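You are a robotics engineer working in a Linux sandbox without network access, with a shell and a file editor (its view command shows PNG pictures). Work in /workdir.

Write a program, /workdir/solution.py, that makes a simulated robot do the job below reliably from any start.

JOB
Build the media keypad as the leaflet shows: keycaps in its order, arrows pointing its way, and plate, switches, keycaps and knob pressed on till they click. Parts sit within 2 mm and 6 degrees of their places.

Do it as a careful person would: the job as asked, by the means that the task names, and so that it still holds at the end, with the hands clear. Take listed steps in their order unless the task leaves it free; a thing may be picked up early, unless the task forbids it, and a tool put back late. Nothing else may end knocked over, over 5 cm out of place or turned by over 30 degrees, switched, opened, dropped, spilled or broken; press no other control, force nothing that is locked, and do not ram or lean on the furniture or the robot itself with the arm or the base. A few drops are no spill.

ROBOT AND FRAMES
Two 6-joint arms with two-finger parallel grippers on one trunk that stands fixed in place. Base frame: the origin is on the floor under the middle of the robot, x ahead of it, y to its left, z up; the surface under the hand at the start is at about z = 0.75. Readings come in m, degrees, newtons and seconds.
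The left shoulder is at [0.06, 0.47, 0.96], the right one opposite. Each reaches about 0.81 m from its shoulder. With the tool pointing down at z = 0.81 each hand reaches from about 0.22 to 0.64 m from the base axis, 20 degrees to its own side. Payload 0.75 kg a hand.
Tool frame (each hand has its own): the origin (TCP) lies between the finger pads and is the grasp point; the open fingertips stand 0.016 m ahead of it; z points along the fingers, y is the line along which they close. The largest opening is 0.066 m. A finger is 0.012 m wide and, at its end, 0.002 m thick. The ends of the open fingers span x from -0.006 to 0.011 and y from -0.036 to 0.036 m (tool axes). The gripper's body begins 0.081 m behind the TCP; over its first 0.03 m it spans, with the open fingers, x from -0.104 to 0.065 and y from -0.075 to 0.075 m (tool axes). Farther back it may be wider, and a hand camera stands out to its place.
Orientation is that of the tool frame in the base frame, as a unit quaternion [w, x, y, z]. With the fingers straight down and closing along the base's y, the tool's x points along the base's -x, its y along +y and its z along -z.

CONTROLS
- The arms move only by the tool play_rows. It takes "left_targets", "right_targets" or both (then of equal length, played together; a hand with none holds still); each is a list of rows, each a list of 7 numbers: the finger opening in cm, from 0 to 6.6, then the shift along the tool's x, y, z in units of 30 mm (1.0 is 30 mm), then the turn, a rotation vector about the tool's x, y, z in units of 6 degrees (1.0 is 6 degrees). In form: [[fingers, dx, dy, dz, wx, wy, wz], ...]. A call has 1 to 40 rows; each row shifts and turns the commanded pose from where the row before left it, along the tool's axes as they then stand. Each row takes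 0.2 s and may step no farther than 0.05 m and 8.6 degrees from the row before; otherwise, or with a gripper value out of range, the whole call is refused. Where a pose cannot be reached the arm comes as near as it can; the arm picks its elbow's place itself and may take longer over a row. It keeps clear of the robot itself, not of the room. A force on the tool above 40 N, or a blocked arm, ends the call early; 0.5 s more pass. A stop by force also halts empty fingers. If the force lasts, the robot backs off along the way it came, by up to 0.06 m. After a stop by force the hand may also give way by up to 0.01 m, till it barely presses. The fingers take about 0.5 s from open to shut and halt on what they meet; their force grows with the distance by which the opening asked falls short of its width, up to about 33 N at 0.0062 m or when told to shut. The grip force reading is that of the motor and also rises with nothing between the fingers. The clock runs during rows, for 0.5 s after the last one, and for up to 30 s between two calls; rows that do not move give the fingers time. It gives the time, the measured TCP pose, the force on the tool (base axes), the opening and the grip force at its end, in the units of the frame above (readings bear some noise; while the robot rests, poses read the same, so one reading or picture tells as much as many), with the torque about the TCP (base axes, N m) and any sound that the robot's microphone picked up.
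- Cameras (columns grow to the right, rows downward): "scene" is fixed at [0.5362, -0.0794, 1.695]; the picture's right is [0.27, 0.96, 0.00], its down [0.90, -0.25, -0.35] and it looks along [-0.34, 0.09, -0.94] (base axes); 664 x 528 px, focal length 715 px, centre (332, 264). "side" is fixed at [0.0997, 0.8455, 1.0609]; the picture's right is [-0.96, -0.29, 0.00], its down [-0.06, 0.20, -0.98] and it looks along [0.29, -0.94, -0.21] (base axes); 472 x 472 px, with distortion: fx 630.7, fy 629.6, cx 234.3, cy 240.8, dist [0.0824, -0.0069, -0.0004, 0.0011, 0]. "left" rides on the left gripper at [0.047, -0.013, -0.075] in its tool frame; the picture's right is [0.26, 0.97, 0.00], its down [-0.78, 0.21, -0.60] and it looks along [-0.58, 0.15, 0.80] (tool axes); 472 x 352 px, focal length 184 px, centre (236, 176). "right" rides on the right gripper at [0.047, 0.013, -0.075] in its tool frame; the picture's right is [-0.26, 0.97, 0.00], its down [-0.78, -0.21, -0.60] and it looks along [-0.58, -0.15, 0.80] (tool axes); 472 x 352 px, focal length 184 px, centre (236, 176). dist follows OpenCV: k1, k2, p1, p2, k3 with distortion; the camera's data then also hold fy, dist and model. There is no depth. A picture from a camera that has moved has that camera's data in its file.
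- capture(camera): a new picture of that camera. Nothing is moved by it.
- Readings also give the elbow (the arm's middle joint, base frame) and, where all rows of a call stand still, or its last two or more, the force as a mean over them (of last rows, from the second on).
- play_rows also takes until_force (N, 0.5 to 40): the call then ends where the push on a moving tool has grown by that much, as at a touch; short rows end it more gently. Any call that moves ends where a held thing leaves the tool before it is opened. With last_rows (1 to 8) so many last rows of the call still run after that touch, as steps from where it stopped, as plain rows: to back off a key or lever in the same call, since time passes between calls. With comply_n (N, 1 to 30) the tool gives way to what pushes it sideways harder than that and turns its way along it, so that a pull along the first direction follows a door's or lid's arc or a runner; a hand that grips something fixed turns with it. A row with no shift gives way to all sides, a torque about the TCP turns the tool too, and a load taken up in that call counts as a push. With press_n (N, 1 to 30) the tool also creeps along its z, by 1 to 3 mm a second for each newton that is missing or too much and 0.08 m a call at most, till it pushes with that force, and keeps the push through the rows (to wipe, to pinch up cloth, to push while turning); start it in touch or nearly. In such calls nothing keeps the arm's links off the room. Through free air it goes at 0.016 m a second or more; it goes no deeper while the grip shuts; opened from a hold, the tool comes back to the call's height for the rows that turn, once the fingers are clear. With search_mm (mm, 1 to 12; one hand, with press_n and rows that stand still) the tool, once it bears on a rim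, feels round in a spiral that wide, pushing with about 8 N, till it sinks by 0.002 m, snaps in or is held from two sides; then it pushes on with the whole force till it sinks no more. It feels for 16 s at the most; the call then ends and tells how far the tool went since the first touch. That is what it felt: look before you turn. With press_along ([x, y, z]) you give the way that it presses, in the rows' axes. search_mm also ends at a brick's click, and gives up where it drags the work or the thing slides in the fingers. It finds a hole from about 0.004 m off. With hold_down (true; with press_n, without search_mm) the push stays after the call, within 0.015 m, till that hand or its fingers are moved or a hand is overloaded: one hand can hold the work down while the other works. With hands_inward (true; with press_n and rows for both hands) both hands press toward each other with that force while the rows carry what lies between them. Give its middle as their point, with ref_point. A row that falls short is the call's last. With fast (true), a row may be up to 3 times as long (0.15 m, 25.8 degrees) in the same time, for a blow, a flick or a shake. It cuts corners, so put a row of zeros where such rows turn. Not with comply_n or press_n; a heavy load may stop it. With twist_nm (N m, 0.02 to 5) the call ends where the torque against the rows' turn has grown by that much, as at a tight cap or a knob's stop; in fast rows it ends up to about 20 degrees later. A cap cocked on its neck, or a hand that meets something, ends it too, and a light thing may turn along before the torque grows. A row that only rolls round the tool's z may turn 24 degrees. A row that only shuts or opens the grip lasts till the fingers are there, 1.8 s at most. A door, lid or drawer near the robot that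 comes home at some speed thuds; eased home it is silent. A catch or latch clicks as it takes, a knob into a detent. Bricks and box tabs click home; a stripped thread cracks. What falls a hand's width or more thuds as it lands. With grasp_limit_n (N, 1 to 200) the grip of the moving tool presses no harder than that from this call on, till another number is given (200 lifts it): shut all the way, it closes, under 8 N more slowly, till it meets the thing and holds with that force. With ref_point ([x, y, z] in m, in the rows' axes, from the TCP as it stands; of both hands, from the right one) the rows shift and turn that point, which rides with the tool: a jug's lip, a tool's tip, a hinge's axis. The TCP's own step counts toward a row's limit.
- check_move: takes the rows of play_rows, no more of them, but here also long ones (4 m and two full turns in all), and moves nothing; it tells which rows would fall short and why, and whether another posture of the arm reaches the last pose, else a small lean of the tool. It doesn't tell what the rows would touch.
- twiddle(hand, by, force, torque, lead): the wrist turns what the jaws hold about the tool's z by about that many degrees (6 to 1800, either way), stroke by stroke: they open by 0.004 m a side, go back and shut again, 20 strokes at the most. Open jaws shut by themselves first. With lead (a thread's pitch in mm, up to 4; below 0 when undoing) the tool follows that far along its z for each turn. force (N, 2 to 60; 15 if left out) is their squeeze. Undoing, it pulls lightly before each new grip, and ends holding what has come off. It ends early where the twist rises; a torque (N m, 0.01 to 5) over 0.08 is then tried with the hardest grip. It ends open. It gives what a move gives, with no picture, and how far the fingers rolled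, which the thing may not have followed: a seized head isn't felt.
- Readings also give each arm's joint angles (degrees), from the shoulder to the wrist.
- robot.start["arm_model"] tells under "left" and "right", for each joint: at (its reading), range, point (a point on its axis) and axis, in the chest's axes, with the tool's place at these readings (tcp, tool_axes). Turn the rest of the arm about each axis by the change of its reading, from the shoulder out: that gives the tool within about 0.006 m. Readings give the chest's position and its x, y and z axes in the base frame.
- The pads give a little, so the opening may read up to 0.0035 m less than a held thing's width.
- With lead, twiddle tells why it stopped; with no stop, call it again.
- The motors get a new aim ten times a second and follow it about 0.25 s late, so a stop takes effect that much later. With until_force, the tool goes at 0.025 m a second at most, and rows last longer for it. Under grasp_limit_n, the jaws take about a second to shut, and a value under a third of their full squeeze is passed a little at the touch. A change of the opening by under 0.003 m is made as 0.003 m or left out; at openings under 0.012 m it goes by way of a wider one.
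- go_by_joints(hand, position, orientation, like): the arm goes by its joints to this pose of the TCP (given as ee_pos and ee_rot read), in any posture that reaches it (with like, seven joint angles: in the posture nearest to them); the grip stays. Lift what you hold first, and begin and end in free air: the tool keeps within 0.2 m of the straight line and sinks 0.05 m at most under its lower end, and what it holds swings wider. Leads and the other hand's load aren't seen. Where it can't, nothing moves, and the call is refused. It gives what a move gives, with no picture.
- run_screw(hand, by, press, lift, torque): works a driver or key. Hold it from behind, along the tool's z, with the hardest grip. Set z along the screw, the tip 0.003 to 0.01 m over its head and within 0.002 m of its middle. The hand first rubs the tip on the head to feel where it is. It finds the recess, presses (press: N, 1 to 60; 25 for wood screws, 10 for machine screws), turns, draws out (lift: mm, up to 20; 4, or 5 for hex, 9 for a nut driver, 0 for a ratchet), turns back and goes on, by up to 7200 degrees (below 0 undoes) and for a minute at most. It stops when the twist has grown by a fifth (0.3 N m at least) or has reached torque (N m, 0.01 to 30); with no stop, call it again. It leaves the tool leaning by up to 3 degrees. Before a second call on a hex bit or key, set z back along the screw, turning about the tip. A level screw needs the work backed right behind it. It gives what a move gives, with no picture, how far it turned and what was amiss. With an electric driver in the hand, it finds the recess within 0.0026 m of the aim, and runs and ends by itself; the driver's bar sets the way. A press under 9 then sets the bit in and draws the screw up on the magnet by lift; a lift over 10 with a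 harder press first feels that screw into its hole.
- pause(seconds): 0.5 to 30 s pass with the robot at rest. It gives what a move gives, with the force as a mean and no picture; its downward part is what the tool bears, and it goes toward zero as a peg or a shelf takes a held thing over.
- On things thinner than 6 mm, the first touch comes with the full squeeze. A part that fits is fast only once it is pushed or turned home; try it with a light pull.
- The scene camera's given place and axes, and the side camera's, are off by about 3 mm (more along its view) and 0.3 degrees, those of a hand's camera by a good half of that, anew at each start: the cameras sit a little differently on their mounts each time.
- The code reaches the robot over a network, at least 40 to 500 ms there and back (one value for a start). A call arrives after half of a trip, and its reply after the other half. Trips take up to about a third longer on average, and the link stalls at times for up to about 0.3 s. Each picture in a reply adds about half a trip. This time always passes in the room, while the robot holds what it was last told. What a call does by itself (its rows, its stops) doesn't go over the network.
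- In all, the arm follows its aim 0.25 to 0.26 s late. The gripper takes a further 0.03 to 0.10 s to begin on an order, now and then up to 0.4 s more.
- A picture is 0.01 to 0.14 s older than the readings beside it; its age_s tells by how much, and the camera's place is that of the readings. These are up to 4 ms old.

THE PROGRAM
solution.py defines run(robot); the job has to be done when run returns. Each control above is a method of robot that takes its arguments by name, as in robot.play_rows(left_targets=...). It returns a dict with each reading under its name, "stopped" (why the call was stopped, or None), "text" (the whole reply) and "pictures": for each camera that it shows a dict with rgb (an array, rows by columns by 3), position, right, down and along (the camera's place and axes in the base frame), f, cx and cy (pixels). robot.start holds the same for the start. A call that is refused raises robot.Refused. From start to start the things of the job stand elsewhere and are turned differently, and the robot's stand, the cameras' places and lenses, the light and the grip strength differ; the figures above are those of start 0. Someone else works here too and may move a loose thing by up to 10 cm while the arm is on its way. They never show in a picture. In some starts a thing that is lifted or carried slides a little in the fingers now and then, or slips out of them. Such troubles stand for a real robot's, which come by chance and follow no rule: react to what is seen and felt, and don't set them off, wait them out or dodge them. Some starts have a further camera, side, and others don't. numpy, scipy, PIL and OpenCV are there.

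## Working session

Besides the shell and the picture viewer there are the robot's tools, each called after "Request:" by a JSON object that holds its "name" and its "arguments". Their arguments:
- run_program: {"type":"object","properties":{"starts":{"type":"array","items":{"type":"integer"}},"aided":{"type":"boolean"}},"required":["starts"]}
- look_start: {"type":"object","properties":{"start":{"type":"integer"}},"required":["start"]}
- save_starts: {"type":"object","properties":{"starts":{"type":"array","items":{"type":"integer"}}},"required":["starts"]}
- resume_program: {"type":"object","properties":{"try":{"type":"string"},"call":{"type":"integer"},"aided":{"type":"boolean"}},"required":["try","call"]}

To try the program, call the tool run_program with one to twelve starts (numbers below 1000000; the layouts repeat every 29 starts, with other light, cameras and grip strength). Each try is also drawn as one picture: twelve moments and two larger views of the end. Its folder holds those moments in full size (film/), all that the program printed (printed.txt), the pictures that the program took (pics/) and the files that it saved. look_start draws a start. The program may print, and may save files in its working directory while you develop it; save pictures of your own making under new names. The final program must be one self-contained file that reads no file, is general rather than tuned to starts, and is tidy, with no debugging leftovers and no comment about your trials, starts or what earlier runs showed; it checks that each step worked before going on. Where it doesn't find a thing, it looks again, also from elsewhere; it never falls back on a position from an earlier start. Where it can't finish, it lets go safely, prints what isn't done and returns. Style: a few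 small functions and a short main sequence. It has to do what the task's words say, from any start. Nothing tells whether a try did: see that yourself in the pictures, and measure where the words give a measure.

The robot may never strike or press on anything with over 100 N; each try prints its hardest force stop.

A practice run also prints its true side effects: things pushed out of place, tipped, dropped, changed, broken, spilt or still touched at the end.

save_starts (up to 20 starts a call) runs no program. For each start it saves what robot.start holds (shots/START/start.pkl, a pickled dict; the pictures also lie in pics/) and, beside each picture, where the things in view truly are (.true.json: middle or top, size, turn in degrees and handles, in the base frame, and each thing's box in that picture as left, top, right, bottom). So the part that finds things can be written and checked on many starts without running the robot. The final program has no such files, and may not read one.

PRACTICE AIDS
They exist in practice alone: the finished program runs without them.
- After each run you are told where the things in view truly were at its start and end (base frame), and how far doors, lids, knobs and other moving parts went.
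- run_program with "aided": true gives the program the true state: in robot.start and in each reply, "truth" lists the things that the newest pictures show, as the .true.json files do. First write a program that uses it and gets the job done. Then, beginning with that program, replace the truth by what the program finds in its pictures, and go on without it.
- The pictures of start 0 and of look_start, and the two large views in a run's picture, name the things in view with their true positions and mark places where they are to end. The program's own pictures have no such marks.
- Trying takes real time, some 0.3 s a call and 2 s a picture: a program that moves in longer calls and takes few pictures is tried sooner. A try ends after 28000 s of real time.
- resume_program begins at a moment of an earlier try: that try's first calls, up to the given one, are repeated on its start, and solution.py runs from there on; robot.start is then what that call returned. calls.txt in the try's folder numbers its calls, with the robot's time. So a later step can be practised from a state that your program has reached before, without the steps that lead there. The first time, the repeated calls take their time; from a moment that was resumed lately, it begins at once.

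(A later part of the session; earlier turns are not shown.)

Request:
{"name": "run_program", "arguments": {"starts": [58,59,66,69,227,24,27,28,25,23], "aided": true}}

```text
start 58: the program ran to its end; ended at 2303 s after 1344 calls; force stops 1, the hardest at 40 N; side effects: none; picture: runs/058_start58/film.png
truly, at the start (base frame, m): keypad case middle [0.351, 0.094, 0.774], turned 3.0 degrees; keypad circuit board middle [0.385, 0.255, 0.779], turned -90.0 degrees; switch plate middle [0.295, 0.255, 0.771], turned -90.0 degrees; key switch middle [0.256, -0.157, 0.768], turned -98.0 degrees; key switch middle [0.247, 0.016, 0.768], turned 154.0 degrees; key switch middle [0.226, 0.127, 0.757], turned 175.0 degrees; key switch middle [0.223, -0.247, 0.757], turned 48.0 degrees; key switch middle [0.462, -0.039, 0.757], turned 90.0 degrees; keycap middle [0.415, -0.104, 0.765], turned 30.0 degrees; keycap middle [0.416, -0.053, 0.765], turned -170.0 degrees; keycap middle [0.349, -0.014, 0.765], turned 167.0 degrees; keycap middle [0.436, 0.017, 0.765], turned 20.0 degrees; keycap middle [0.229, -0.044, 0.762], turned -109.0 degrees; knurled knob middle [0.309, -0.234, 0.769], turned -143.0 degrees; project board middle [0.34, 0.06, 0.759], turned -90.0 degrees; leaflet middle [0.568, 0.06, 0.883], turned -90.0 degrees
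truly, at the end (base frame, m): keypad case middle [0.35, 0.096, 0.774], turned 3.0 degrees; keypad circuit board middle [0.349, 0.097, 0.79], turned -177.0 degrees; switch plate middle [0.35, 0.096, 0.784], turned -177.0 degrees; key switch middle [0.346, 0.096, 0.789], turned -87.0 degrees; keycap middle [0.403, 0.099, 0.797], turned -176.0 degrees; keycap middle [0.384, 0.098, 0.797], turned -175.0 degrees; keycap middle [0.365, 0.097, 0.797], turned -177.0 degrees; keycap middle [0.346, 0.096, 0.797], turned -87.0 degrees; keycap middle [0.327, 0.095, 0.797], turned -85.0 degrees; knurled knob middle [0.297, 0.094, 0.796], turned -76.0 degrees; ruler middle [0.25, 0.538, 0.751], turned -91.0 degrees; steel parts dish middle [0.388, 0.449, 0.771], turned 1.0 degrees; power resistor middle [0.326, 0.64, 0.758], turned -81.0 degrees; power resistor middle [0.37, 0.641, 0.758], turned -86.0 degrees; power resistor middle [0.414, 0.642, 0.758], turned -91.0 degrees; parts tray middle [0.373, 0.681, 0.758], turned -89.0 degrees
#68 dropped circuit board
#155 dropped plate
#372 dropped switch
#540 the left arm was stopped: stopped in row 4 (left hand): the force on the tool passed its limit at 40 N (the readings are from after the stop); the commanded pose is now the measured one
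#1295 dropped knob
end #1344

start 59: the program ran to its end; ended at 2969 s after 1808 calls; force stops 0; side effects: none; picture: runs/058_start59/film.png
truly, at the start (base frame, m): keypad case middle [0.3, 0.072, 0.774], turned -148.0 degrees; keypad circuit board middle [0.386, 0.24, 0.779], turned -89.0 degrees; switch plate middle [0.296, 0.238, 0.771], turned -89.0 degrees; key switch middle [0.407, 0.004, 0.768], turned 7.0 degrees; key switch middle [0.221, -0.102, 0.757], turned -63.0 degrees; key switch middle [0.213, -0.15, 0.757], turned 74.0 degrees; key switch middle [0.338, -0.176, 0.768], turned -44.0 degrees; key switch middle [0.219, -0.195, 0.757], turned 7.0 degrees; keycap middle [0.372, -0.232, 0.765], turned -52.0 degrees; keycap middle [0.28, -0.238, 0.765], turned 123.0 degrees; keycap middle [0.363, -0.08, 0.765], turned 19.0 degrees; keycap middle [0.386, -0.176, 0.765], turned 87.0 degrees; keycap middle [0.43, -0.065, 0.765], turned -160.0 degrees; knurled knob middle [0.36, -0.023, 0.769], turned 42.0 degrees; project board middle [0.345, 0.044, 0.759], turned -89.0 degrees; leaflet middle [0.568, 0.06, 0.883], turned -90.0 degrees
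truly, at the end (base frame, m): keypad case middle [0.342, 0.1, 0.777], turned 18.0 degrees; keypad circuit board middle [0.342, 0.098, 0.793], turned -162.0 degrees; switch plate middle [0.342, 0.099, 0.787], turned -162.0 degrees; key switch middle [0.357, 0.103, 0.793], turned -72.0 degrees; key switch middle [0.321, 0.092, 0.792], turned 18.0 degrees; keycap middle [0.394, 0.114, 0.8], turned -163.0 degrees; keycap middle [0.376, 0.108, 0.8], turned -163.0 degrees; keycap middle [0.357, 0.102, 0.8], turned -162.0 degrees; keycap middle [0.339, 0.097, 0.8], turned 107.0 degrees; keycap middle [0.321, 0.091, 0.8], turned -72.0 degrees; knurled knob middle [0.292, 0.082, 0.798], turned -4.0 degrees; ruler middle [0.26, 0.548, 0.751], turned -91.0 degrees; steel parts dish middle [0.381, 0.459, 0.771], turned 7.0 degrees; power resistor middle [0.325, 0.624, 0.758], turned -83.0 degrees; power resistor middle [0.369, 0.623, 0.758], turned -88.0 degrees; parts tray middle [0.374, 0.663, 0.758], turned -91.0 degrees
#65 dropped circuit board
#152 the circuit board is not in the left hand as it should be
#225 dropped plate
#282 the circuit board is not in the left hand as it should be
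#751 dropped switch
#1213 dropped red keycap
#1244 the red keycap has turned in the fingers
#1395 a knob is missing
#1537 a knob is missing
#1645 a knob is missing
#1716 the keypad is not in the left hand as it should be
end #1808

start 66: the program ran to its end; ended at 3391 s after 1811 calls; force stops 1, the hardest at 42 N; side effects: none; picture: runs/058_start66/film.png
truly, at the start (base frame, m): keypad case middle [0.306, 0.196, 0.774], turned -162.0 degrees; keypad circuit board middle [0.375, 0.35, 0.779], turned -90.0 degrees; switch plate middle [0.285, 0.351, 0.771], turned -90.0 degrees; key switch middle [0.406, 0.105, 0.768], turned -66.0 degrees; key switch middle [0.237, 0.072, 0.768], turned 155.0 degrees; key switch middle [0.323, 0.123, 0.768], turned -108.0 degrees; key switch middle [0.36, -0.121, 0.768], turned -45.0 degrees; key switch middle [0.43, -0.055, 0.768], turned -45.0 degrees; keycap middle [0.359, 0.053, 0.765], turned 158.0 degrees; keycap middle [0.228, -0.092, 0.765], turned -178.0 degrees; keycap middle [0.37, -0.006, 0.765], turned 89.0 degrees; keycap middle [0.411, 0.042, 0.765], turned 180.0 degrees; keycap middle [0.272, 0.126, 0.765], turned 83.0 degrees; knurled knob middle [0.265, -0.136, 0.769], turned 34.0 degrees; project board middle [0.329, 0.156, 0.759], turned -90.0 degrees; leaflet middle [0.568, 0.16, 0.883], turned -90.0 degrees
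truly, at the end (base frame, m): keypad case middle [0.297, 0.193, 0.774], turned -121.0 degrees; keypad circuit board middle [0.297, 0.192, 0.79], turned 59.0 degrees; switch plate middle [0.297, 0.193, 0.784], turned 60.0 degrees; key switch middle [0.298, 0.195, 0.789], turned 60.0 degrees; key switch middle [0.289, 0.179, 0.789], turned -30.0 degrees; key switch middle [0.279, 0.163, 0.789], turned -121.0 degrees; key switch middle [0.269, 0.146, 0.789], turned -30.0 degrees; key switch middle [0.308, 0.212, 0.789], turned -30.0 degrees; keycap middle [0.269, 0.146, 0.797], turned 60.0 degrees; keycap middle [0.279, 0.163, 0.797], turned 61.0 degrees; keycap middle [0.289, 0.179, 0.797], turned 60.0 degrees; keycap middle [0.298, 0.195, 0.797], turned 151.0 degrees; keycap middle [0.308, 0.212, 0.797], turned -31.0 degrees; knurled knob middle [0.323, 0.237, 0.796], turned -9.0 degrees; steel parts dish middle [0.386, 0.551, 0.771], turned 2.0 degrees; ruler middle [0.252, 0.654, 0.751], turned -90.0 degrees
#103 dropped plate
#361 the left arm was stopped: stopped in row 2 (left hand): the held thing left the tool; the commanded pose is now the measured one
#436 dropped switch
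#626 a switch is missing
#951 dropped yellow keycap
#1144 a yellow keycap is missing
#1233 the yellow keycap is not in the left hand as it should be
#1500 a red keycap is missing
#1538 the red keycap is not in the left hand as it should be
#1571 the red keycap is not in the left hand as it should be
#1610 the red keycap is not in the left hand as it should be
#1647 the left arm was stopped: stopped in row 4 (left hand): the force on the tool passed its limit at 42 N (the readings are from after the stop); the commanded pose is now the measured one
end #1811

start 69: the program ran to its end; ended at 2123 s after 1293 calls; force stops 0; side effects: none; picture: runs/058_start69/film.png
truly, at the start (base frame, m): keypad case middle [0.395, 0.11, 0.774], turned -90.0 degrees; keypad circuit board middle [0.385, 0.305, 0.779], turned -90.0 degrees; switch plate middle [0.295, 0.305, 0.771], turned -90.0 degrees; key switch middle [0.381, 0.001, 0.768], turned 171.0 degrees; key switch middle [0.345, -0.117, 0.768], turned -145.0 degrees; key switch middle [0.376, -0.158, 0.768], turned 86.0 degrees; key switch middle [0.237, -0.083, 0.768], turned 12.0 degrees; key switch middle [0.28, -0.198, 0.758], turned 12.0 degrees; keycap middle [0.307, 0.051, 0.765], turned -9.0 degrees; keycap middle [0.443, 0.02, 0.765], turned 129.0 degrees; keycap middle [0.461, 0.087, 0.754], turned -179.0 degrees; keycap middle [0.243, 0.072, 0.765], turned -136.0 degrees; keycap middle [0.328, -0.174, 0.765], turned 126.0 degrees; knurled knob middle [0.433, -0.101, 0.769], turned -124.0 degrees; project board middle [0.34, 0.11, 0.759], turned -90.0 degrees; leaflet middle [0.568, 0.11, 0.883], turned -90.0 degrees
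truly, at the end (base frame, m): keypad case middle [0.393, 0.118, 0.774], turned -106.0 degrees; keypad circuit board middle [0.392, 0.118, 0.79], turned 74.0 degrees; switch plate middle [0.393, 0.118, 0.784], turned 75.0 degrees; key switch middle [0.389, 0.103, 0.789], turned -15.0 degrees; key switch middle [0.384, 0.084, 0.789], turned -16.0 degrees; key switch middle [0.399, 0.139, 0.789], turned -16.0 degrees; key switch middle [0.394, 0.121, 0.789], turned -105.0 degrees; key switch middle [0.379, 0.066, 0.789], turned 164.0 degrees; keycap middle [0.379, 0.066, 0.797], turned 74.0 degrees; keycap middle [0.384, 0.084, 0.797], turned 75.0 degrees; keycap middle [0.389, 0.103, 0.797], turned 74.0 degrees; keycap middle [0.394, 0.121, 0.797], turned -105.0 degrees; keycap middle [0.399, 0.139, 0.797], turned 75.0 degrees; knurled knob middle [0.407, 0.168, 0.796], turned -83.0 degrees; steel parts dish middle [0.371, 0.501, 0.771], turned -1.0 degrees; ruler middle [0.248, 0.588, 0.751], turned -91.0 degrees
#94 dropped plate
#139 the circuit board is no longer where it was
#424 dropped switch
#1019 dropped yellow keycap
end #1293

start 227: the program ran to its end; ended at 2188 s after 1467 calls; force stops 9, the hardest at 40 N; side effects: kp case is still touched; picture: runs/058_start227/film.png
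truly, at the start (base frame, m): keypad case middle [0.439, 0.12, 0.774], turned 12.0 degrees; keypad circuit board middle [0.491, 0.255, 0.779], turned -92.0 degrees; switch plate middle [0.402, 0.258, 0.771], turned -92.0 degrees; key switch middle [0.321, 0.103, 0.758], turned 161.0 degrees; key switch middle [0.421, 0.022, 0.768], turned -138.0 degrees; key switch middle [0.452, -0.153, 0.768], turned 88.0 degrees; key switch middle [0.408, -0.026, 0.768], turned -38.0 degrees; key switch middle [0.349, -0.06, 0.768], turned 107.0 degrees; keycap middle [0.381, 0.038, 0.765], turned -180.0 degrees; keycap middle [0.373, -0.218, 0.765], turned 102.0 degrees; keycap middle [0.404, -0.263, 0.754], turned 55.0 degrees; keycap middle [0.487, -0.134, 0.765], turned 112.0 degrees; keycap middle [0.344, -0.122, 0.765], turned -132.0 degrees; knurled knob middle [0.315, -0.198, 0.76], turned 85.0 degrees; project board middle [0.439, 0.061, 0.759], turned -92.0 degrees; leaflet middle [0.668, 0.06, 0.883], turned -90.0 degrees
truly, at the end (base frame, m): keypad case middle [0.428, 0.034, 0.778], turned 93.0 degrees; keypad circuit board middle [0.427, 0.033, 0.794], turned 93.0 degrees; switch plate middle [0.427, 0.033, 0.788], turned 93.0 degrees; key switch middle [0.426, 0.055, 0.795], turned -178.0 degrees; key switch middle [0.427, 0.017, 0.793], turned 93.0 degrees; key switch middle [0.429, -0.021, 0.791], turned 3.0 degrees; key switch middle [0.427, 0.036, 0.794], turned 93.0 degrees; key switch middle [0.428, -0.002, 0.792], turned 3.0 degrees; keycap middle [0.429, -0.021, 0.799], turned 93.0 degrees; keycap middle [0.428, -0.002, 0.8], turned 93.0 degrees; keycap middle [0.427, 0.017, 0.8], turned 93.0 degrees; keycap middle [0.426, 0.036, 0.801], turned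 1.0 degrees; keycap middle [0.409, 0.085, 0.797], turned -1.0 degrees; knurled knob middle [0.315, -0.198, 0.76], turned 85.0 degrees; project board middle [0.439, 0.062, 0.759], turned -92.0 degrees; leaflet middle [0.668, 0.06, 0.883], turned -90.0 degrees
#102 dropped plate
#132 the plate is not in the left hand as it should be
#539 dropped switch
#673 the left arm was stopped: stopped in row 3 (left hand): the force on the tool passed its limit at 40 N (the readings are from after the stop); the commanded pose is now the measured one
#674 the left arm was stopped: stopped in row 3 (left hand): the force on the tool passed its limit at 40 N (the readings are from after the stop); the commanded pose is now the measured one
#1144 dropped red keycap
#1228 the left arm was stopped: stopped in row 3 (left hand): the force on the tool passed its limit at 40 N (the readings are from after the stop); the commanded pose is now the measured one
#1230 the left arm was stopped: stopped in row 2 (left hand): the force on the tool passed its limit at 40 N (the readings are from after the stop); the commanded pose is now the measured one
#1231 the left arm was stopped: stopped in row 3 (left hand): the force on the tool passed its limit at 40 N (the readings are from after the stop); the commanded pose is now the measured one
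#1233 the left arm was stopped: stopped in row 2 (left hand): the force on the tool passed its limit at 40 N (the readings are from after the stop); the commanded pose is now the measured one
#1349 the left arm was stopped: stopped in row 4 (left hand): the force on the tool passed its limit at 40 N (the readings are from after the stop); the commanded pose is now the measured one
#1466 the left arm was stopped: stopped in row 3 (left hand): the force on the tool passed its limit at 40 N (the readings are from after the stop); the commanded pose is now the measured one
#1467 the left arm was stopped: stopped in row 3 (left hand): the force on the tool passed its limit at 40 N (the readings are from after the stop); the commanded pose is now the measured one
Stopped, as the left arm was stopped: stopped in row 3 (left hand): the force on the tool passed its limit at 40 N (the readings are from after the stop); the commanded pose is now the measured one. Not done: the red keycap, the knob
GAVE UP enough
end #1467

start 24: the program ran to its end; ended at 2118 s after 1450 calls; force stops 3, the hardest at 40 N; side effects: none; picture: runs/058_start24/film.png
truly, at the start (base frame, m): keypad case middle [0.439, 0.12, 0.774], turned 12.0 degrees; keypad circuit board middle [0.491, 0.255, 0.779], turned -92.0 degrees; switch plate middle [0.402, 0.258, 0.771], turned -92.0 degrees; key switch middle [0.321, 0.103, 0.758], turned 161.0 degrees; key switch middle [0.421, 0.022, 0.768], turned -138.0 degrees; key switch middle [0.452, -0.153, 0.768], turned 88.0 degrees; key switch middle [0.408, -0.026, 0.768], turned -38.0 degrees; key switch middle [0.349, -0.06, 0.768], turned 107.0 degrees; keycap middle [0.381, 0.038, 0.765], turned -180.0 degrees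; keycap middle [0.373, -0.218, 0.765], turned 102.0 degrees; keycap middle [0.404, -0.263, 0.754], turned 55.0 degrees; keycap middle [0.487, -0.134, 0.765], turned 112.0 degrees; keycap middle [0.344, -0.122, 0.765], turned -132.0 degrees; knurled knob middle [0.315, -0.198, 0.76], turned 85.0 degrees; project board middle [0.439, 0.061, 0.759], turned -92.0 degrees; leaflet middle [0.668, 0.06, 0.883], turned -90.0 degrees
truly, at the end (base frame, m): keypad case middle [0.433, 0.124, 0.774], turned 43.0 degrees; keypad circuit board middle [0.433, 0.124, 0.79], turned 43.0 degrees; switch plate middle [0.433, 0.124, 0.784], turned 43.0 degrees; key switch middle [0.394, 0.087, 0.789], turned 43.0 degrees; key switch middle [0.408, 0.1, 0.789], turned 43.0 degrees; key switch middle [0.449, 0.139, 0.789], turned 133.0 degrees; key switch middle [0.422, 0.113, 0.789], turned -46.0 degrees; key switch middle [0.436, 0.126, 0.789], turned 133.0 degrees; keycap middle [0.394, 0.087, 0.797], turned 42.0 degrees; keycap middle [0.408, 0.1, 0.797], turned 43.0 degrees; keycap middle [0.38, 0.137, 0.765], turned 61.0 degrees; keycap middle [0.436, 0.126, 0.797], turned 133.0 degrees; keycap middle [0.449, 0.139, 0.797], turned -46.0 degrees; knurled knob middle [0.471, 0.159, 0.796], turned 154.0 degrees; ruler middle [0.347, 0.538, 0.751], turned -89.0 degrees; steel parts dish middle [0.48, 0.46, 0.771], turned 0.0 degrees
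#287 dropped switch
#477 the left arm was stopped: stopped in row 3 (left hand): the force on the tool passed its limit at 40 N (the readings are from after the stop); the commanded pose is now the measured one
#478 the left arm was stopped: stopped in row 3 (left hand): the force on the tool passed its limit at 40 N (the readings are from after the stop); the commanded pose is now the measured one
#984 dropped yellow keycap
end #1450

start 27: the program ran to its end; ended at 1689 s after 1077 calls; force stops 0; side effects: none; picture: runs/058_start27/film.png
truly, at the start (base frame, m): keypad case middle [0.334, 0.139, 0.774], turned -24.0 degrees; keypad circuit board middle [0.376, 0.314, 0.779], turned -91.0 degrees; switch plate middle [0.286, 0.315, 0.771], turned -91.0 degrees; key switch middle [0.242, -0.086, 0.768], turned 143.0 degrees; key switch middle [0.334, -0.118, 0.768], turned 89.0 degrees; key switch middle [0.429, -0.133, 0.768], turned 72.0 degrees; key switch middle [0.396, -0.054, 0.768], turned 82.0 degrees; key switch middle [0.397, -0.211, 0.757], turned -166.0 degrees; keycap middle [0.246, -0.194, 0.754], turned 122.0 degrees; keycap middle [0.298, -0.141, 0.765], turned 39.0 degrees; keycap middle [0.354, 0.055, 0.765], turned 150.0 degrees; keycap middle [0.312, -0.001, 0.765], turned 66.0 degrees; keycap middle [0.237, -0.004, 0.765], turned -11.0 degrees; knurled knob middle [0.411, 0.032, 0.769], turned 47.0 degrees; project board middle [0.329, 0.12, 0.759], turned -91.0 degrees; leaflet middle [0.564, 0.106, 0.883], turned -91.0 degrees
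truly, at the end (base frame, m): keypad case middle [0.329, 0.146, 0.774], turned -24.0 degrees; keypad circuit board middle [0.329, 0.146, 0.79], turned -24.0 degrees; switch plate middle [0.329, 0.146, 0.784], turned -24.0 degrees; key switch middle [0.349, 0.137, 0.789], turned -24.0 degrees; key switch middle [0.314, 0.153, 0.789], turned 67.0 degrees; key switch middle [0.279, 0.168, 0.789], turned -24.0 degrees; key switch middle [0.297, 0.16, 0.789], turned -24.0 degrees; key switch middle [0.332, 0.145, 0.789], turned 158.0 degrees; keycap middle [0.279, 0.168, 0.797], turned -24.0 degrees; keycap middle [0.297, 0.16, 0.797], turned -24.0 degrees; keycap middle [0.314, 0.153, 0.797], turned -24.0 degrees; keycap middle [0.332, 0.145, 0.797], turned 67.0 degrees; keycap middle [0.349, 0.137, 0.797], turned 157.0 degrees; knurled knob middle [0.376, 0.126, 0.796], turned -93.0 degrees; steel parts dish middle [0.377, 0.508, 0.771], turned -2.0 degrees; ruler middle [0.264, 0.645, 0.751], turned -90.0 degrees
#169 the switch is not in the left hand as it should be
#387 dropped switch
#619 a switch is missing
#909 dropped yellow keycap
end #1077

start 28: the program ran to its end; ended at 2595 s after 1741 calls; force stops 0; side effects: kp switch2 on the floor; picture: runs/058_start28/film.png
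truly, at the start (base frame, m): keypad case middle [0.445, 0.21, 0.774], turned -90.0 degrees; keypad circuit board middle [0.435, 0.405, 0.779], turned -90.0 degrees; switch plate middle [0.345, 0.405, 0.771], turned -90.0 degrees; key switch middle [0.3, 0.111, 0.768], turned 109.0 degrees; key switch middle [0.266, -0.018, 0.757], turned 148.0 degrees; key switch middle [0.455, 0.001, 0.768], turned -61.0 degrees; key switch middle [0.392, 0.159, 0.768], turned -14.0 degrees; key switch middle [0.292, 0.035, 0.768], turned 9.0 degrees; keycap middle [0.483, -0.055, 0.765], turned -93.0 degrees; keycap middle [0.51, 0.016, 0.754], turned -13.0 degrees; keycap middle [0.37, 0.118, 0.765], turned 114.0 degrees; keycap middle [0.494, 0.079, 0.765], turned -133.0 degrees; keycap middle [0.339, 0.156, 0.765], turned 82.0 degrees; knurled knob middle [0.396, -0.068, 0.769], turned -27.0 degrees; project board middle [0.39, 0.21, 0.759], turned -90.0 degrees; leaflet middle [0.618, 0.21, 0.883], turned -90.0 degrees
truly, at the end (base frame, m): keypad case middle [0.451, 0.207, 0.774], turned -91.0 degrees; keypad circuit board middle [0.452, 0.207, 0.79], turned 89.0 degrees; switch plate middle [0.451, 0.207, 0.784], turned 89.0 degrees; key switch middle [0.3, 0.111, 0.768], turned 109.0 degrees; key switch middle [0.266, -0.018, 0.757], turned 148.0 degrees; key switch middle [-0.075, 0.587, 0.012], turned 16.0 degrees; key switch middle [0.392, 0.159, 0.768], turned -14.0 degrees; key switch middle [0.292, 0.035, 0.768], turned 9.0 degrees; keycap middle [0.483, -0.055, 0.765], turned -93.0 degrees; keycap middle [0.51, 0.016, 0.754], turned -13.0 degrees; keycap middle [0.37, 0.118, 0.765], turned 114.0 degrees; keycap middle [0.494, 0.079, 0.765], turned -133.0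 degrees; keycap middle [0.339, 0.156, 0.765], turned 82.0 degrees; knurled knob middle [0.396, -0.068, 0.769], turned -27.0 degrees; ruler middle [0.3, 0.69, 0.751], turned -87.0 degrees; steel parts dish middle [0.43, 0.61, 0.771], turned 0.0 degrees
#173 dropped switch
#392 a switch is missing
#607 a switch is missing
#830 a switch is missing
#1066 a switch is missing
#1304 a switch is missing
#1521 a switch is missing
#1733 a switch is missing
Stopped, as a switch is missing. Not done: switch 1, switch 2, switch 3, switch 4, switch 5, the blue keycap, the green keycap, the yellow keycap, the white keycap, the red keycap, the knob
end #1741

start 25: the program ran to its end; ended at 1908 s after 1341 calls; force stops 0; side effects: none; picture: runs/058_start25/film.png
truly, at the start (base frame, m): keypad case middle [0.343, 0.12, 0.774], turned 1.0 degrees; keypad circuit board middle [0.374, 0.252, 0.779], turned -90.0 degrees; switch plate middle [0.284, 0.253, 0.771], turned -90.0 degrees; key switch middle [0.373, -0.215, 0.768], turned 79.0 degrees; key switch middle [0.385, -0.1, 0.768], turned -179.0 degrees; key switch middle [0.305, 0.036, 0.768], turned -61.0 degrees; key switch middle [0.343, -0.052, 0.768], turned -153.0 degrees; key switch middle [0.276, -0.213, 0.768], turned 6.0 degrees; keycap middle [0.253, 0.036, 0.765], turned -142.0 degrees; keycap middle [0.43, -0.259, 0.754], turned -172.0 degrees; keycap middle [0.412, -0.182, 0.765], turned -8.0 degrees; keycap middle [0.415, -0.05, 0.765], turned -129.0 degrees; keycap middle [0.325, -0.263, 0.754], turned -114.0 degrees; knurled knob middle [0.428, -0.102, 0.769], turned -146.0 degrees; project board middle [0.327, 0.057, 0.759], turned -90.0 degrees; leaflet middle [0.568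, 0.06, 0.883], turned -90.0 degrees
truly, at the end (base frame, m): keypad case middle [0.343, 0.121, 0.774], turned 1.0 degrees; keypad circuit board middle [0.343, 0.122, 0.79], turned -179.0 degrees; switch plate middle [0.343, 0.121, 0.784], turned -179.0 degrees; key switch middle [0.321, 0.121, 0.789], turned -90.0 degrees; key switch middle [0.378, 0.122, 0.789], turned -89.0 degrees; key switch middle [0.397, 0.122, 0.789], turned -179.0 degrees; key switch middle [0.359, 0.122, 0.789], turned 1.0 degrees; key switch middle [0.34, 0.121, 0.789], turned -179.0 degrees; keycap middle [0.397, 0.122, 0.797], turned -178.0 degrees; keycap middle [0.378, 0.122, 0.797], turned -179.0 degrees; keycap middle [0.359, 0.122, 0.797], turned -179.0 degrees; keycap middle [0.34, 0.121, 0.797], turned -180.0 degrees; keycap middle [0.321, 0.121, 0.797], turned 1.0 degrees; knurled knob middle [0.291, 0.121, 0.796], turned 125.0 degrees; ruler middle [0.257, 0.556, 0.751], turned -90.0 degrees; steel parts dish middle [0.375, 0.455, 0.771], turned -1.0 degrees
#153 dropped switch
#339 a switch is missing
#423 the switch is no longer where it was
#648 the switch is not in the left hand as it should be
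#1212 dropped knob
end #1341

start 23: the program ran to its end; ended at 1783 s after 1141 calls; force stops 1, the hardest at 43 N; side effects: none; picture: runs/058_start23/film.png
truly, at the start (base frame, m): keypad case middle [0.35, 0.091, 0.774], turned 28.0 degrees; keypad circuit board middle [0.384, 0.261, 0.779], turned -90.0 degrees; switch plate middle [0.294, 0.261, 0.771], turned -90.0 degrees; key switch middle [0.243, -0.132, 0.768], turned -160.0 degrees; key switch middle [0.435, -0.094, 0.768], turned -8.0 degrees; key switch middle [0.278, -0.256, 0.757], turned -36.0 degrees; key switch middle [0.314, -0.012, 0.768], turned 42.0 degrees; key switch middle [0.24, -0.019, 0.768], turned 85.0 degrees; keycap middle [0.423, -0.148, 0.765], turned -9.0 degrees; keycap middle [0.249, -0.054, 0.765], turned 16.0 degrees; keycap middle [0.429, -0.272, 0.754], turned 93.0 degrees; keycap middle [0.387, -0.023, 0.765], turned -107.0 degrees; keycap middle [0.237, -0.192, 0.765], turned -58.0 degrees; knurled knob middle [0.358, -0.213, 0.769], turned 105.0 degrees; project board middle [0.339, 0.066, 0.759], turned -90.0 degrees; precision screwdriver middle [0.573, -0.222, 0.756], turned -6.0 degrees
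truly, at the end (base frame, m): keypad case middle [0.348, 0.093, 0.774], turned -153.0 degrees; keypad circuit board middle [0.348, 0.093, 0.79], turned 27.0 degrees; switch plate middle [0.348, 0.093, 0.784], turned 27.0 degrees; key switch middle [0.368, 0.103, 0.789], turned 117.0 degrees; key switch middle [0.351, 0.094, 0.789], turned -63.0 degrees; key switch middle [0.3, 0.068, 0.789], turned -153.0 degrees; key switch middle [0.317, 0.077, 0.789], turned -153.0 degrees; key switch middle [0.334, 0.086, 0.789], turned 27.0 degrees; keycap middle [0.3, 0.068, 0.797], turned 27.0 degrees; keycap middle [0.317, 0.077, 0.797], turned 26.0 degrees; keycap middle [0.334, 0.086, 0.797], turned 26.0 degrees; keycap middle [0.351, 0.094, 0.797], turned -63.0 degrees; keycap middle [0.368, 0.103, 0.797], turned -154.0 degrees; knurled knob middle [0.394, 0.116, 0.796], turned -39.0 degrees; ruler middle [0.254, 0.556, 0.751], turned -87.0 degrees; steel parts dish middle [0.378, 0.456, 0.771], turned -5.0 degrees
#544 dropped switch
#998 dropped red keycap
end #1141
```

```bash
cd /workdir && ls runs | tail -12; grep -n "DROPPED yellow" runs/058_start24/out.txt; awk '/DROPPED yellow/{f=1} f{print; n++} n>70{exit}' runs/058_start24/out.txt | cut -c1-170
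```

```text
056_start23
057_start23
058_start227
058_start23
058_start24
058_start25
058_start27
058_start28
058_start58
058_start59
058_start66
058_start69
564:   DROPPED yellow keycap
   DROPPED yellow keycap
   TROUBLE dropped yellow keycap
 > recover #984 t1441 
  > free_hands #984 t1441 
  > survey #987 t1445 
  < survey 
 > fit_small #994 t1453  yellow keycap -16.000
  > inspect #994 t1453  Thing(None [ 316. -196.  756.])
   pic161 knob 0.83 T90 | knob 0.82 T90 | knob 0.66 T91 | yellow 0.63 T179 | yellow 0.63 T179
  < Thing(knob [ 314. -195.  761.] T90) True
  > survey #1001 t1462 
  < survey 
  > inspect #1005 t1468  Thing(None [ 316. -196.  756.])
   pic164 knob 0.67 T90 | yellow 0.61 T179 | knob 0.61 T90 | knob 0.58 T0 | yellow 0.57 T179
   pic165 knob 0.82 T89 | knob 0.81 T89 | knob 0.62 T89 | knob 0.54 T0 | knob 0.53 T0
  < Thing(knob [ 314. -195.  761.] T89) True
  > put_right #1053 t1527  yellow keycap
   > tip_off #1053 t1527  -2.000
    > take_big #1053 t1527  keypad
     > measure_big #1053 t1527  keypad
      measure_big pic176 q0.62 [-0.9 -0.0 -0.3 0.1 0.1 0.1]
      measure_big pic176 q0.36 [0.9 0.1 -0.6 0.0 -0.1 0.1]
     settle 1 [-0.2 0.7 -0.7 -0.0 0.0 0.1]
     slide [0.5 1.9 -1.1 -0.3 0.1 -0.0] F [ 0.5 -1.1  3.2]
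     width 0.0456
    < take_big [434.5 120.3 761.0 0.0 0.0 42.9]
    > lay_down #1073 t1574  keypad
     lay_down pic177 q0.66 [0.4 0.3 -0.2 0.6 0.7 0.4]
     > lower #1077 t1577 left 6
      settle 8 [0.2 -0.2 1.4 0.2 0.3 0.0]
      slide [-1.6 2.9 -3.1 -0.7 -0.3 -0.1] F [ 0.6 -0.9 -6.4]
      slide [0.5 5.0 -7.9 -1.2 0.1 -0.3] F [ 1.8 -0.5 -3.3]
     < lower [ 3.6 -3.4  7. ]
     lay_down pic178 q0.67 [-0.0 -0.0 -0.1 0.0 0.2 -0.0]
     > lower #1089 t1594 left 6
      settle 8 [-0.4 0.1 0.3 -0.0 -0.2 0.2]
      slide [0.6 2.2 -4.4 -0.7 0.1 0.1] F [-5.3  8.1 -5.5]
      slide [-1.2 5.0 -9.1 -1.3 -0.4 -0.3] F [-4.   4.9 -4.1]
     < lower [ 2.3 -4.5  8.1]
     lay_down pic179 q0.67 [0.0 0.0 -0.1 0.1 0.1 0.0]
     > lower #1101 t1612 left 6
      settle 2 [-0.2 0.2 -0.7 0.0 0.0 0.2]
      slide [-0.3 2.9 -5.4 -0.9 0.0 -0.3] F [-2.4  3.  -4.7]
     < lower [ 1.6 -2.4  9.4]
     lay_down pic180 q0.67 [-0.0 0.0 -0.1 0.1 0.1 0.0]
     > lower #1106 t1617 left 6
      settle 3 [0.4 0.3 -1.3 -0.1 0.1 0.1]
      slide [0.5 3.3 -6.0 -0.8 0.0 0.1] F [ 1.4 -1.1 -4.4]
     < lower [ 2.5 -2.1 10.1]
     lay_down pic181 q0.65 [-0.8 0.0 -2.4 0.0 4.0 0.0]
     > lower #1112 t1624 left 6
      settle 7 [0.2 -0.3 -0.6 -0.1 0.2 -0.1]
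      slide [-1.0 -4.1 1.8 0.2 -0.1 -0.1] F [ 0.8 -0.8 -2.6]
      slide [-0.8 -5.1 -1.7 0.6 0.3 0.4] F [-10.4  11.4   1.6]
     < lower [-4.1  3.2  0.5]
    > survey #1123 t1641 
    < survey 
   > measure_big #1127 t1647  keypad
    measure_big pic183 q0.64 [-0.5 4.9 0.5 -0.2 0.2 -0.5]
    measure_big pic183 q0.40 [-5.8 -4.9 0.3 0.0 0.0 -0.4]
   > lower #1133 t1655 left 10
    settle 9 [1.3 0.5 1.0 -0.2 0.0 -0.1]
    slide [1.0 0.6 0.8 -0.4 -0.0 -0.2] F [-9.2  7.7  1.6]
    slide [1.1 -1.8 -2.1 0.2 0.1 -0.0] F [-0.8 -0.3  0.9]
    slide [0.6 -3.0 -2.1 0.5 0.1 -0.0] F [-1.1 -0.5  3.7]
    slide [0.4 -3.7 -2.9 0.6 0.0 -0.0] F [ 3.6 -4.6  3.8]
   < lower [ 2.2 -3.   1.9]
   > press_on #1146 t1675 left 8
    settle 1 [-0.0 0.6 0.4 -0.1 -0.2 0.1]
    slide [0.8 -2.1 -3.3 0.4 -0.1 0.0] F [-3.3  1.9  2.6]
    push 14 [-1.0 4.4 9.4 -1.0 -0.3 0.1] F [ 1.9 -1.9  3.8]
```

```bash
cd /workdir && cat src/d_arm.py src/e_room.py src/f_bench.py
```

```text
# ---------------------------------------------------------------- the arms

UPPER_ARM, FOREARM, HAND = np.array([0.0595, 0, 0.3]), 0.3, 0.1997
LOWEST = np.array([-170, -100, 28, -120, 14, -170]) * DEG
HIGHEST = np.array([170, 66, 170, 120, 122, 170]) * DEG
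SAG = np.array([0, -0.95, -0.55, 0, 0, 0]) * DEG
FRICTION = np.array([0.28, 0.62, 0.36, 0.13, 0.1, 0.28]) * DEG
USUAL_LEAD = np.array([SAG - FRICTION, SAG + FRICTION])     # of the aim, for joints that turn down and up
STIFFNESS = np.array([43, 265, 227, 10.4, 37.1, 10.4])
FINGERTIP = np.array([3.5, 0, 16]) * MM
ERROR_SPREAD = np.r_[np.array([1, 1, 1, 2.5, 2.5, 3]) * DEG, [2 * MM] * 3, [0.15 * DEG] * 3, 6 * MM, 6 * MM, 2 * MM]


def finger_corners(side, width):
    """The corners of one finger in the tool frame."""
    profile = [(-1.5, 0, 16), (8.5, 0, 16), (-1.5, 2.5, 16), (8.5, 2.5, 16), (-22, 5, -40), (31, 5, -36),
               (-20, 31, -42), (21, 28, -38), (-22, 5, -80), (24, 5, -80), (-22, 33, -80), (33, 33, -55)]
    return (np.array(profile) * MM + [0, width / 2, 0]) * [1, side, 1]


def rows_needed(poses):
    """Into how many rows the way through these evenly spaced poses has to be split."""
    steps = inv(poses[:-1]) @ poses[1:]
    sizes = np.linalg.norm(steps[:, :3, 3], axis=1) / (45 * MM), np.linalg.norm(rotation_vector(steps), axis=1) / (8 * DEG)
    return int(np.max(sizes) * len(steps)) + 1


class Arm:
    """One arm. Its poses are true ones: the readings corrected by the errors that `calibrate` finds."""

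    def __init__(self, robot, side):
        self.robot, self.side = robot, side
        model = robot.start["arm_model"][side]
        self.shoulder = np.add(model["point"][1], robot.start["chest position"])
        self.handed = np.sign(model["axis"][0][2])
        self.error = np.zeros(15)           # joint offsets, camera mount, shift against the board
        self.lead = USUAL_LEAD
        self.read(robot.start)
        self.aim, self.grip, self.clicks = self.joints.copy(), self.width, 0
        self.part, self.held, self.span = None, None, 0     # what is in the hand, its pose there, and its width
        self.mount = inv(self.forward(self.joints)) @ camera_pose(robot.start["pictures"][side])

    def forward(self, q):
        a = np.moveaxis(q, -1, 0)
        return (shift(self.shoulder) @ about(Z, a[0]) @ about(Y, a[1]) @ shift(UPPER_ARM) @ about(Y, a[2])
                @ shift(FOREARM * Z) @ about(Z, a[3]) @ about(Y, a[4]) @ shift(HAND * Z) @ about(Z, a[5]))

    def inverse(self, pose):
        x, y, z = np.moveaxis(pose[..., :3, 3] - HAND * pose[..., :3, 2] - self.shoulder, -1, 0)
        upper, crank = np.linalg.norm(UPPER_ARM), np.arctan2(UPPER_ARM[0], UPPER_ARM[2])
        bend = np.arccos(np.clip((x * x + y * y + z * z - upper ** 2 - FOREARM ** 2) / (2 * upper * FOREARM), -1, 1))
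        swing = np.arctan2(y, x)
        pitch = np.arctan2(np.hypot(x, y), z) - np.arctan2(FOREARM * np.sin(bend), upper + FOREARM * np.cos(bend))
        wrist = about(Y, -pitch - bend) @ about(Z, -swing) @ pose
        return np.stack([swing, pitch - crank, bend + crank, np.arctan2(wrist[..., 1, 2], wrist[..., 0, 2]),
                         tilt_of(wrist), np.arctan2(wrist[..., 2, 1], -wrist[..., 2, 0])], -1)

    def true_pose(self, q, error=None):
        error = self.error if error is None else error
        return shift(error[12:]) @ self.forward(q + error[:6])

    def true_mount(self, error=None):
        error = self.error if error is None else error
        return shift(error[6:9]) @ self.mount @ turn(error[9:12])

    def joints_for(self, pose):
        return self.inverse(shift(-self.error[12:]) @ pose) - self.error[:6]

    def reaches(self, pose):
        q = self.joints_for(pose)
        return ((q > LOWEST) & (q < HIGHEST)).all(-1)

    @property
    def pose(self):
        return self.true_pose(self.joints)

    def read(self, reply):
        w, *xyz = reply[self.side + "_ee_rot"]
        self.joints = self.inverse(shift(reply[self.side + "_ee_pos"]) @ turn(Rotation.from_quat([*xyz, w]).as_rotvec()))
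        self.width, self.force = reply[self.side + "_width"], np.array(reply[self.side + "_wrist_force"])
        self.reply = reply

    def snap(self):
        """A picture of the hand camera, and the joints at which it was taken."""
        picture = self.robot.capture(camera=self.side)["pictures"][self.side]
        return picture, self.joints

    def view(self, picture, q):
        fingers = [carry(inv(self.true_mount()), finger_corners(side, self.width)) for side in (-1, 1)]
        return View(picture, self.true_pose(q) @ self.true_mount(), fingers)

    def look(self):
        return self.view(*self.snap())

    def aim_for(self, q, sense=0):
        """The aim that brings the joints to q against weight and friction, when they turn in this sense (-1 to 1)."""
        reach = gap(backed(self.forward(q), HAND / MM)[..., :3, 3], self.shoulder)
        load = 1 + np.multiply.outer((reach - 0.4) / 0.55, [0, 1, 1, 0, 0, 0])
        return q + load * (self.lead.mean(0) + sense * (self.lead[1] - self.lead[0]) / 2)

    def order(self, control, aim, **arguments):
        """Calls one of the robot's controls that leaves the joints with this aim."""
        try:
            reply = control(**arguments)
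        except self.robot.Refused as refusal:
            raise Declined(f"the {self.side} arm refused a move: {refusal}")
        self.read(reply)
        self.clicks += any(sound in reply["text"] for sound in ("snap", "click"))
        self.aim = self.joints if reply["stopped"] else aim
        if reply["stopped"]:
            raise Stopped(f"the {self.side} arm was stopped: {reply['stopped']}")

    def swing(self, q):
        """Goes to these joint angles, all joints together."""
        aim = self.aim_for(q)
        pose, d = self.forward(aim), aim / DEG * [self.handed, 1, 1, self.handed, 1, self.handed]
        *xyz, w = Rotation.from_matrix(pose[:3, :3]).as_quat()
        try:
            self.order(self.robot.go_by_joints, aim, hand=self.side, position=pose[:3, 3].tolist(), orientation=[w, *xyz],
                       like=[*d[:2], 0, *d[2:]])
        except Declined:
            self.play([aim])

    def play(self, aims):
        """Plays rows through these joint aims, with more rows between those that lie far apart."""
        path = [self.aim]
        for aim in aims:
            path += list(np.linspace(path[-1], aim, rows_needed(self.forward(np.linspace(path[-1], aim, 9))) + 1)[1:])
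        for first in range(0, len(path) - 1, 40):
            poses = self.forward(np.array(path[first:first + 41]))
            steps = inv(poses[:-1]) @ poses[1:]
            rows = np.c_[np.full(len(steps), min(self.grip * 100, 6.6)), steps[:, :3, 3] / 0.03, rotation_vector(steps) / (6 * DEG)]
            self.order(self.robot.play_rows, path[first + len(steps)], **{self.side + "_targets": rows.tolist()})

    def slide(self, goal, step=15 * MM):
        """Goes straight to the goal."""
        start = self.pose
        swivel, way = rotation_vector(goal @ inv(start)), goal[:3, 3] - start[:3, 3]
        count = int(np.clip(np.ceil(max(np.linalg.norm(way) / step, np.linalg.norm(swivel) / (6 * DEG))), 1, 39))
        share = np.linspace(0, 1, count + 1)[:, None]
        path = self.joints_for(moved_to(turn(share * swivel) @ start, start[:3, 3] + share * way))
        self.play(self.aim_for(path[1:], np.clip(np.diff(path, axis=0) * count / (0.1 * DEG), -1, 1)))

    def settle(self, goal, onward, within=0.7 * MM):
        """Comes to rest at the goal with each joint turning as it will on its way onward, and learns from each miss."""
        q = self.joints_for(goal)
        way = self.joints_for(moved_to(goal, goal[:3, 3] + 4.5 * MM * onward)) - q
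        sense = np.sign(way + np.array([1, 0, 0, 1, 0, 1]) * 0.1 * DEG)
        back = q - 0.7 * way - sense * 0.25 * DEG
        for gain in (0.65, 0.5, 0.4, 0.3, 0.3, 0.3, 0.3, 0.3, 0.3):
            self.play([self.aim_for(back, -1.3 * sense)] * 2 + list(self.aim_for(np.linspace(back, q, 4)[1:], sense)))
            lead = self.lead + gain * np.clip(q - self.joints, -DEG, DEG) * np.where([sense < 0, sense > 0], 1, 0.3)
            self.lead = np.clip(lead, USUAL_LEAD - 1.5 * DEG, USUAL_LEAD + 1.5 * DEG)
            miss = (goal - self.pose)[:3, 3]
            if np.linalg.norm(miss - 0.7 * (miss @ onward) * onward) < within:
                break

    def push(self, rest, force, rows=4):
        """Aims the soft joints past `rest` so that the fingertips press straight down with this force."""
        tips = carry(self.true_pose(rest + np.vstack([np.zeros(6), np.eye(6) * 1e-4])), FINGERTIP)
        aim = self.aim_for(rest) - force * (tips[1:, 2] - tips[0, 2]) / 1e-4 / STIFFNESS
        self.play(np.linspace(self.aim, aim, rows + 1)[1:])

    def set_grip(self, width):
        self.grip = width
        self.play([self.aim])

    def holds(self):
        return self.part is not None and self.span - 3.6 < self.width / MM < self.span + 1.5

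    def check_hold(self):
        if not self.holds():
            raise Trouble(f"the {self.part.name} is not in the {self.side} hand as it should be")

    def take(self, part, pose, width, middle):
        """Shuts the fingers on a bit of the part that lies at this pose; they centre that bit between them."""
        self.set_grip(0)
        held = inv(self.pose) @ pose
        self.part, self.held, self.span = part, shift(-carry(held, middle) * Y) @ held, width
        self.check_hold()

    def release(self):
        self.part = None
        self.set_grip((self.span + 11) * MM)


# ---------------------------------------------------------------- keeping clear of things

MARGINS = np.array([-2, 0, 1, 2, 3, 5, 8, 12])
LEAFLET_LEAN = 27 * DEG


def along_outline(outline, spacing):
    return np.vstack([np.linspace(a, b, int(np.linalg.norm(b - a) / spacing) + 1, endpoint=False)
                      for a, b in zip(outline, np.roll(outline, -1, 0))])


def hand_points(width):
    """Points all over a hand whose fingers stand `width` apart; those of its body lie a little outside it."""
    layers = []
    for z in (16, 12, 8, 4, 0, -7, -14, -22, -31, -40, -60):
        back, front, thick = [np.interp(z, (-40, -20, 16), sizes) for sizes in ((-22, -14, -1.5), (31, 16, 8.5), (31, 18, 2))]
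        layers += [(oblong(front - back, thick, (front + back) / 2, side * (width / MM + thick) / 2), z, 9 - z / 2)
                   for side in (-1, 1)]
    for outline, levels in ((oblong(58, 158), (-77, -102)), (oblong(28, 56, 55), (-66, -92)),
                            (oblong(60, 70, -78), (-91, -138)), (disc(100, corners=12), (-130, -170, -220))):
        layers += [(outline, z, 16) for z in levels]
    return np.vstack([at_height(along_outline(outline, max(spacing, 5)), z) for outline, z, spacing in layers])


class Relief:
    """How high things stand around the board, with their outlines widened by each of MARGINS (mm)."""

    ORIGIN = np.array([450, 600])

    def __init__(self, board, leaflet, blocks):
        self.to_board = inv(board)
        x, y = np.meshgrid(np.arange(-450, 600) * MM, np.arange(-600, 400) * MM)
        (ax, ay, _, a), (bx, by, _, b) = (inv(leaflet) @ board)[:2]
        behind, beside = bx * x + by * y + b, abs(ax * x + ay * y + a)
        height = (TABLE_Z + (beside < 0.215) * np.clip(behind / np.tan(LEAFLET_LEAN), 0, 0.27)).astype(np.float32)
        for pose, outline, top in blocks:
            cover = np.zeros(height.shape, np.uint8)
            cv2.fillConvexPoly(cover, self.cells(carry(pose, at_height(outline, 0))), 1)
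            np.maximum(height, pose[2, 3] + top * MM, out=height, where=cover > 0)
        self.heights = {margin: (cv2.dilate if margin > 0 else cv2.erode)(height, cv2.getStructuringElement(
            cv2.MORPH_ELLIPSE if margin < 5 else cv2.MORPH_RECT, (2 * abs(margin) + 1,) * 2)) for margin in MARGINS}

    def cells(self, points):
        return (carry(self.to_board, points)[..., :2] / MM + self.ORIGIN + 0.5).astype(np.int32)

    def tops(self, points, margins):
        column, row = np.moveaxis(self.cells(points).clip(0, [1049, 999]), -1, 0)
        return [self.heights[margin].take(row * 1050 + column) for margin in margins]

    def room(self, points):
        """The widest margin that each set of points keeps, or -9 where it runs into something."""
        return np.r_[-9, MARGINS][sum((points[..., 2] > top).all(-1) for top in self.tops(points, MARGINS))]


def travel(arm, goal, relief):
    """Takes the hand and what it holds to the goal, as low as is safe."""
    points, routes = hand_points(arm.grip), []
    if arm.part:
        points = np.vstack([hand_points(arm.width), carry(arm.held, arm.part.corners)])
    for rise, pull in ((0, 0), (15, 0), (35, 0), (35, 40), (70, 20), (70, 90), (120, 60), (120, 150)):
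        lifted = [shift(rise * MM * Z + pull * MM * unit(arm.shoulder - pose[:3, 3])) @ pose for pose in (arm.pose, goal)]
        stops = np.clip([arm.joints, *arm.joints_for(np.array(lifted + [goal]))], LOWEST, HIGHEST)
        path = np.vstack([np.linspace(a, b, count) for a, b, count in zip(stops, stops[1:], (5, 30, 5))])
        rooms = [relief.room(carry(arm.true_pose(path), points) - sag * MM * Z) for sag in (2, 12)]
        routes.append((np.sum((12 - np.array(rooms)) ** 2 * [[4], [1]]) + rise + pull, rise, stops))
    _, rise, stops = min(routes, key=lambda route: route[0])
    arm.play(arm.aim_for(stops[1 if rise else 3:]))
    arm.swing(stops[-1])                # rows add up small errors, and this clears them


# ---------------------------------------------------------------- finding the board and calibrating

def top_view(view, image, frame, half, pixel):
    """The plane z = 0 of `frame` as seen from above, and the frame's x, y of each of its pixels."""
    grid = np.stack(np.meshgrid(*[np.arange(-h, h, pixel) for h in half]), -1)
    pixels = view.project(carry(frame, np.insert(grid, 2, 0, axis=-1).reshape(-1, 3))).reshape(grid.shape)
    return sample(image * view.open, pixels), grid


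def find_board(view):
    """The pose of the project board: its x runs to the robot's right, its y away from the robot."""
    found, (red, green, _) = [], np.moveaxis(view.image, -1, 0)
    for yaw in np.arange(-110, -69, 2) * DEG:
        frame = flat(0.4, 0.1, MAT_Z, yaw)
        mint, grid = top_view(view, np.clip((green - red) / (green + 40), -0.2, 0.2), frame, (0.65, 0.4), 3 * MM)
        pattern = np.pad(np.pad(np.zeros((55, 182), np.float32), 6, constant_values=1), 6, constant_values=-0.9)
        _, best, _, (column, row) = cv2.minMaxLoc(cv2.filter2D(mint, -1, pattern, borderType=cv2.BORDER_CONSTANT))
        found.append((best, frame @ shift([*grid[row, column], 0])))
    guess = max(found, key=lambda item: item[0])[1]
    place = lambda x: [inv(view.pose) @ guess @ flat(x[0], x[1], 0, x[2])]
    x, _ = align([(view, MAT_EDGES)], place, [0.01, 0.01, 2 * DEG], (6, 4, 2))
    x, quality = align([(view, MAT_EDGES), (view, RACK_EDGES)], lambda x: place(x) * 2, [0.01, 0.01, 2 * DEG], (2, 1.5), x)
    return guess @ flat(x[0], x[1], 0, x[2]), quality


def find_leaflet(view, board):
    """The pose of the middle of the leaflet's foot, at the height of the mat."""
    x, y = np.array([(x, 0) for x in range(-200, 201, 5)] + [(x, y) for x in (-210, 210) for y in range(5, 60, 3)]).T
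    border = np.c_[x, y * np.sin(LEAFLET_LEAN), y * np.cos(LEAFLET_LEAN) - 11] * MM
    inward = np.where((y > 0)[:, None], -np.sign(x)[:, None] * X, Y) * 2 * MM
    dx, dy, yaw = np.mgrid[-24:25:3, -12:13, -4:4.1:0.5].reshape(3, -1)
    poses = board @ shift(np.c_[dx, dy + 132, 0 * dx] * MM) @ about(Z, yaw * DEG)
    bluish = np.log((view.image[..., 2] + 5) / (view.image[..., 0] + 5))
    step = sample(bluish, view.project(carry(poses, border + inward))) - sample(bluish, view.project(carry(poses, border - inward)))
    return poses[np.argmax(step.clip(-0.3, 0.3).sum(1) - np.hypot(dx, 3 * dy) / 30)]


def spot_long_part(view, paint, board, edges, height, roll):
    """Poses at which the picture shows something like these edges beside this paint, this high over the mat and so far rolled."""
    level = np.median(edges[:, 2])
    frame, pixel, flat_edges = raised(board, height) @ shift(level * Z), 1.5 * MM, edges[abs(edges[:, 2] - level) < 6 * MM]
    (paint, grid), *tops = [top_view(view, image, frame, (0.39, 0.17), pixel) for image in (paint, *np.moveaxis(view.image, -1, 0))]
    slopes = np.array([np.gradient(np.log(top + 20)) for top, _ in tops])
    lines = ((slopes[:, 1] + 1j * slopes[:, 0]) ** 2).sum(0)
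    lines *= np.minimum(0.3 + 2 * cv2.blur(paint, (7, 7)), 1) / (abs(lines) + 0.03)
    lines = [cv2.GaussianBlur(half.copy(), (0, 0), 0.7) for half in (lines.real, lines.imag)]
    sight = (inv(frame) @ view.pose)[:3, 2]
    flatten = np.array([1, 1j, -(sight[0] + 1j * sight[1]) / min(sight[2], -0.5)])
    spins, scores = about(Z, np.arange(0, 360, 2) * DEG) @ about(X, roll) @ shift(-level * Z), []
    for spin in spins:
        cells = np.round(carry(spin, flat_edges[:, :3]) @ flatten / pixel) + 80 + 80j
        pattern = np.zeros((161, 161), complex)
        np.add.at(pattern, (cells.imag.astype(int), cells.real.astype(int)), -(rotate(spin, flat_edges[:, 3:6]) @ flatten) ** 2)
        scores.append(sum(cv2.filter2D(image, -1, half, borderType=cv2.BORDER_CONSTANT)
                          for image, half in zip(lines, (pattern.real, pattern.imag))))
    best, spin = np.max(scores, 0), np.argmax(scores, 0)
    guesses = [frame @ shift([*grid[peak], 0]) @ spins[spin[peak]] for peak in sorted(peaks(best, 2, 0), key=lambda peak: -best[peak])[:30]]
    return [guess @ half_turn for guess in guesses for half_turn in HALF_TURNS]


def peaks(image, radius, least):
    return list(zip(*np.nonzero((image >= cv2.dilate(image, np.ones((2 * radius + 1,) * 2))) & (image > least))))


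def fit_errors(arm, shots, board, marks):
    """Finds the arm's errors from hand-camera pictures of its fingertips, the board and `marks` (edges, rough pose)."""
    views, joints = [arm.view(*shot) for shot in shots], np.array([q for _, q in shots])
    fingers = View(dict(shots[0][0], rgb=np.percentile([picture["rgb"] for picture, _ in shots], 80, axis=0)))
    marks = [(MAT_EDGES, board), (RACK_EDGES, board)] + marks
    spread = np.r_[ERROR_SPREAD, [0] * 6, [3 * MM, 3 * MM, DEG] * (len(marks) - 2)]
    sights = [(fingers, FINGER_EDGES)] + [(view, edges) for edges, _ in marks for view in views]

    def place(x):
        cameras = inv(arm.true_pose(joints, x[:15]) @ arm.true_mount(x[:15]))
        poses = [pose @ flat(dx, dy, 0, yaw) for (_, pose), (dx, dy, yaw) in zip(marks, x[15:].reshape(-1, 3))]
        return np.concatenate([[inv(arm.true_mount(x[:15]))]] + [cameras @ pose for pose in poses])

    x = np.zeros(len(spread))
    for count, reaches in ((1, (12, 9, 6, 4, 2)), (1 + len(views), (35, 30, 25, 18, 12, 8, 5)),
                           (len(sights), (10, 7, 5, 4, 3, 2, 2, 1.5))):
        x, quality = align(sights[:count], place, spread + 1e-9, reaches, x)
    return x[:15], quality
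```

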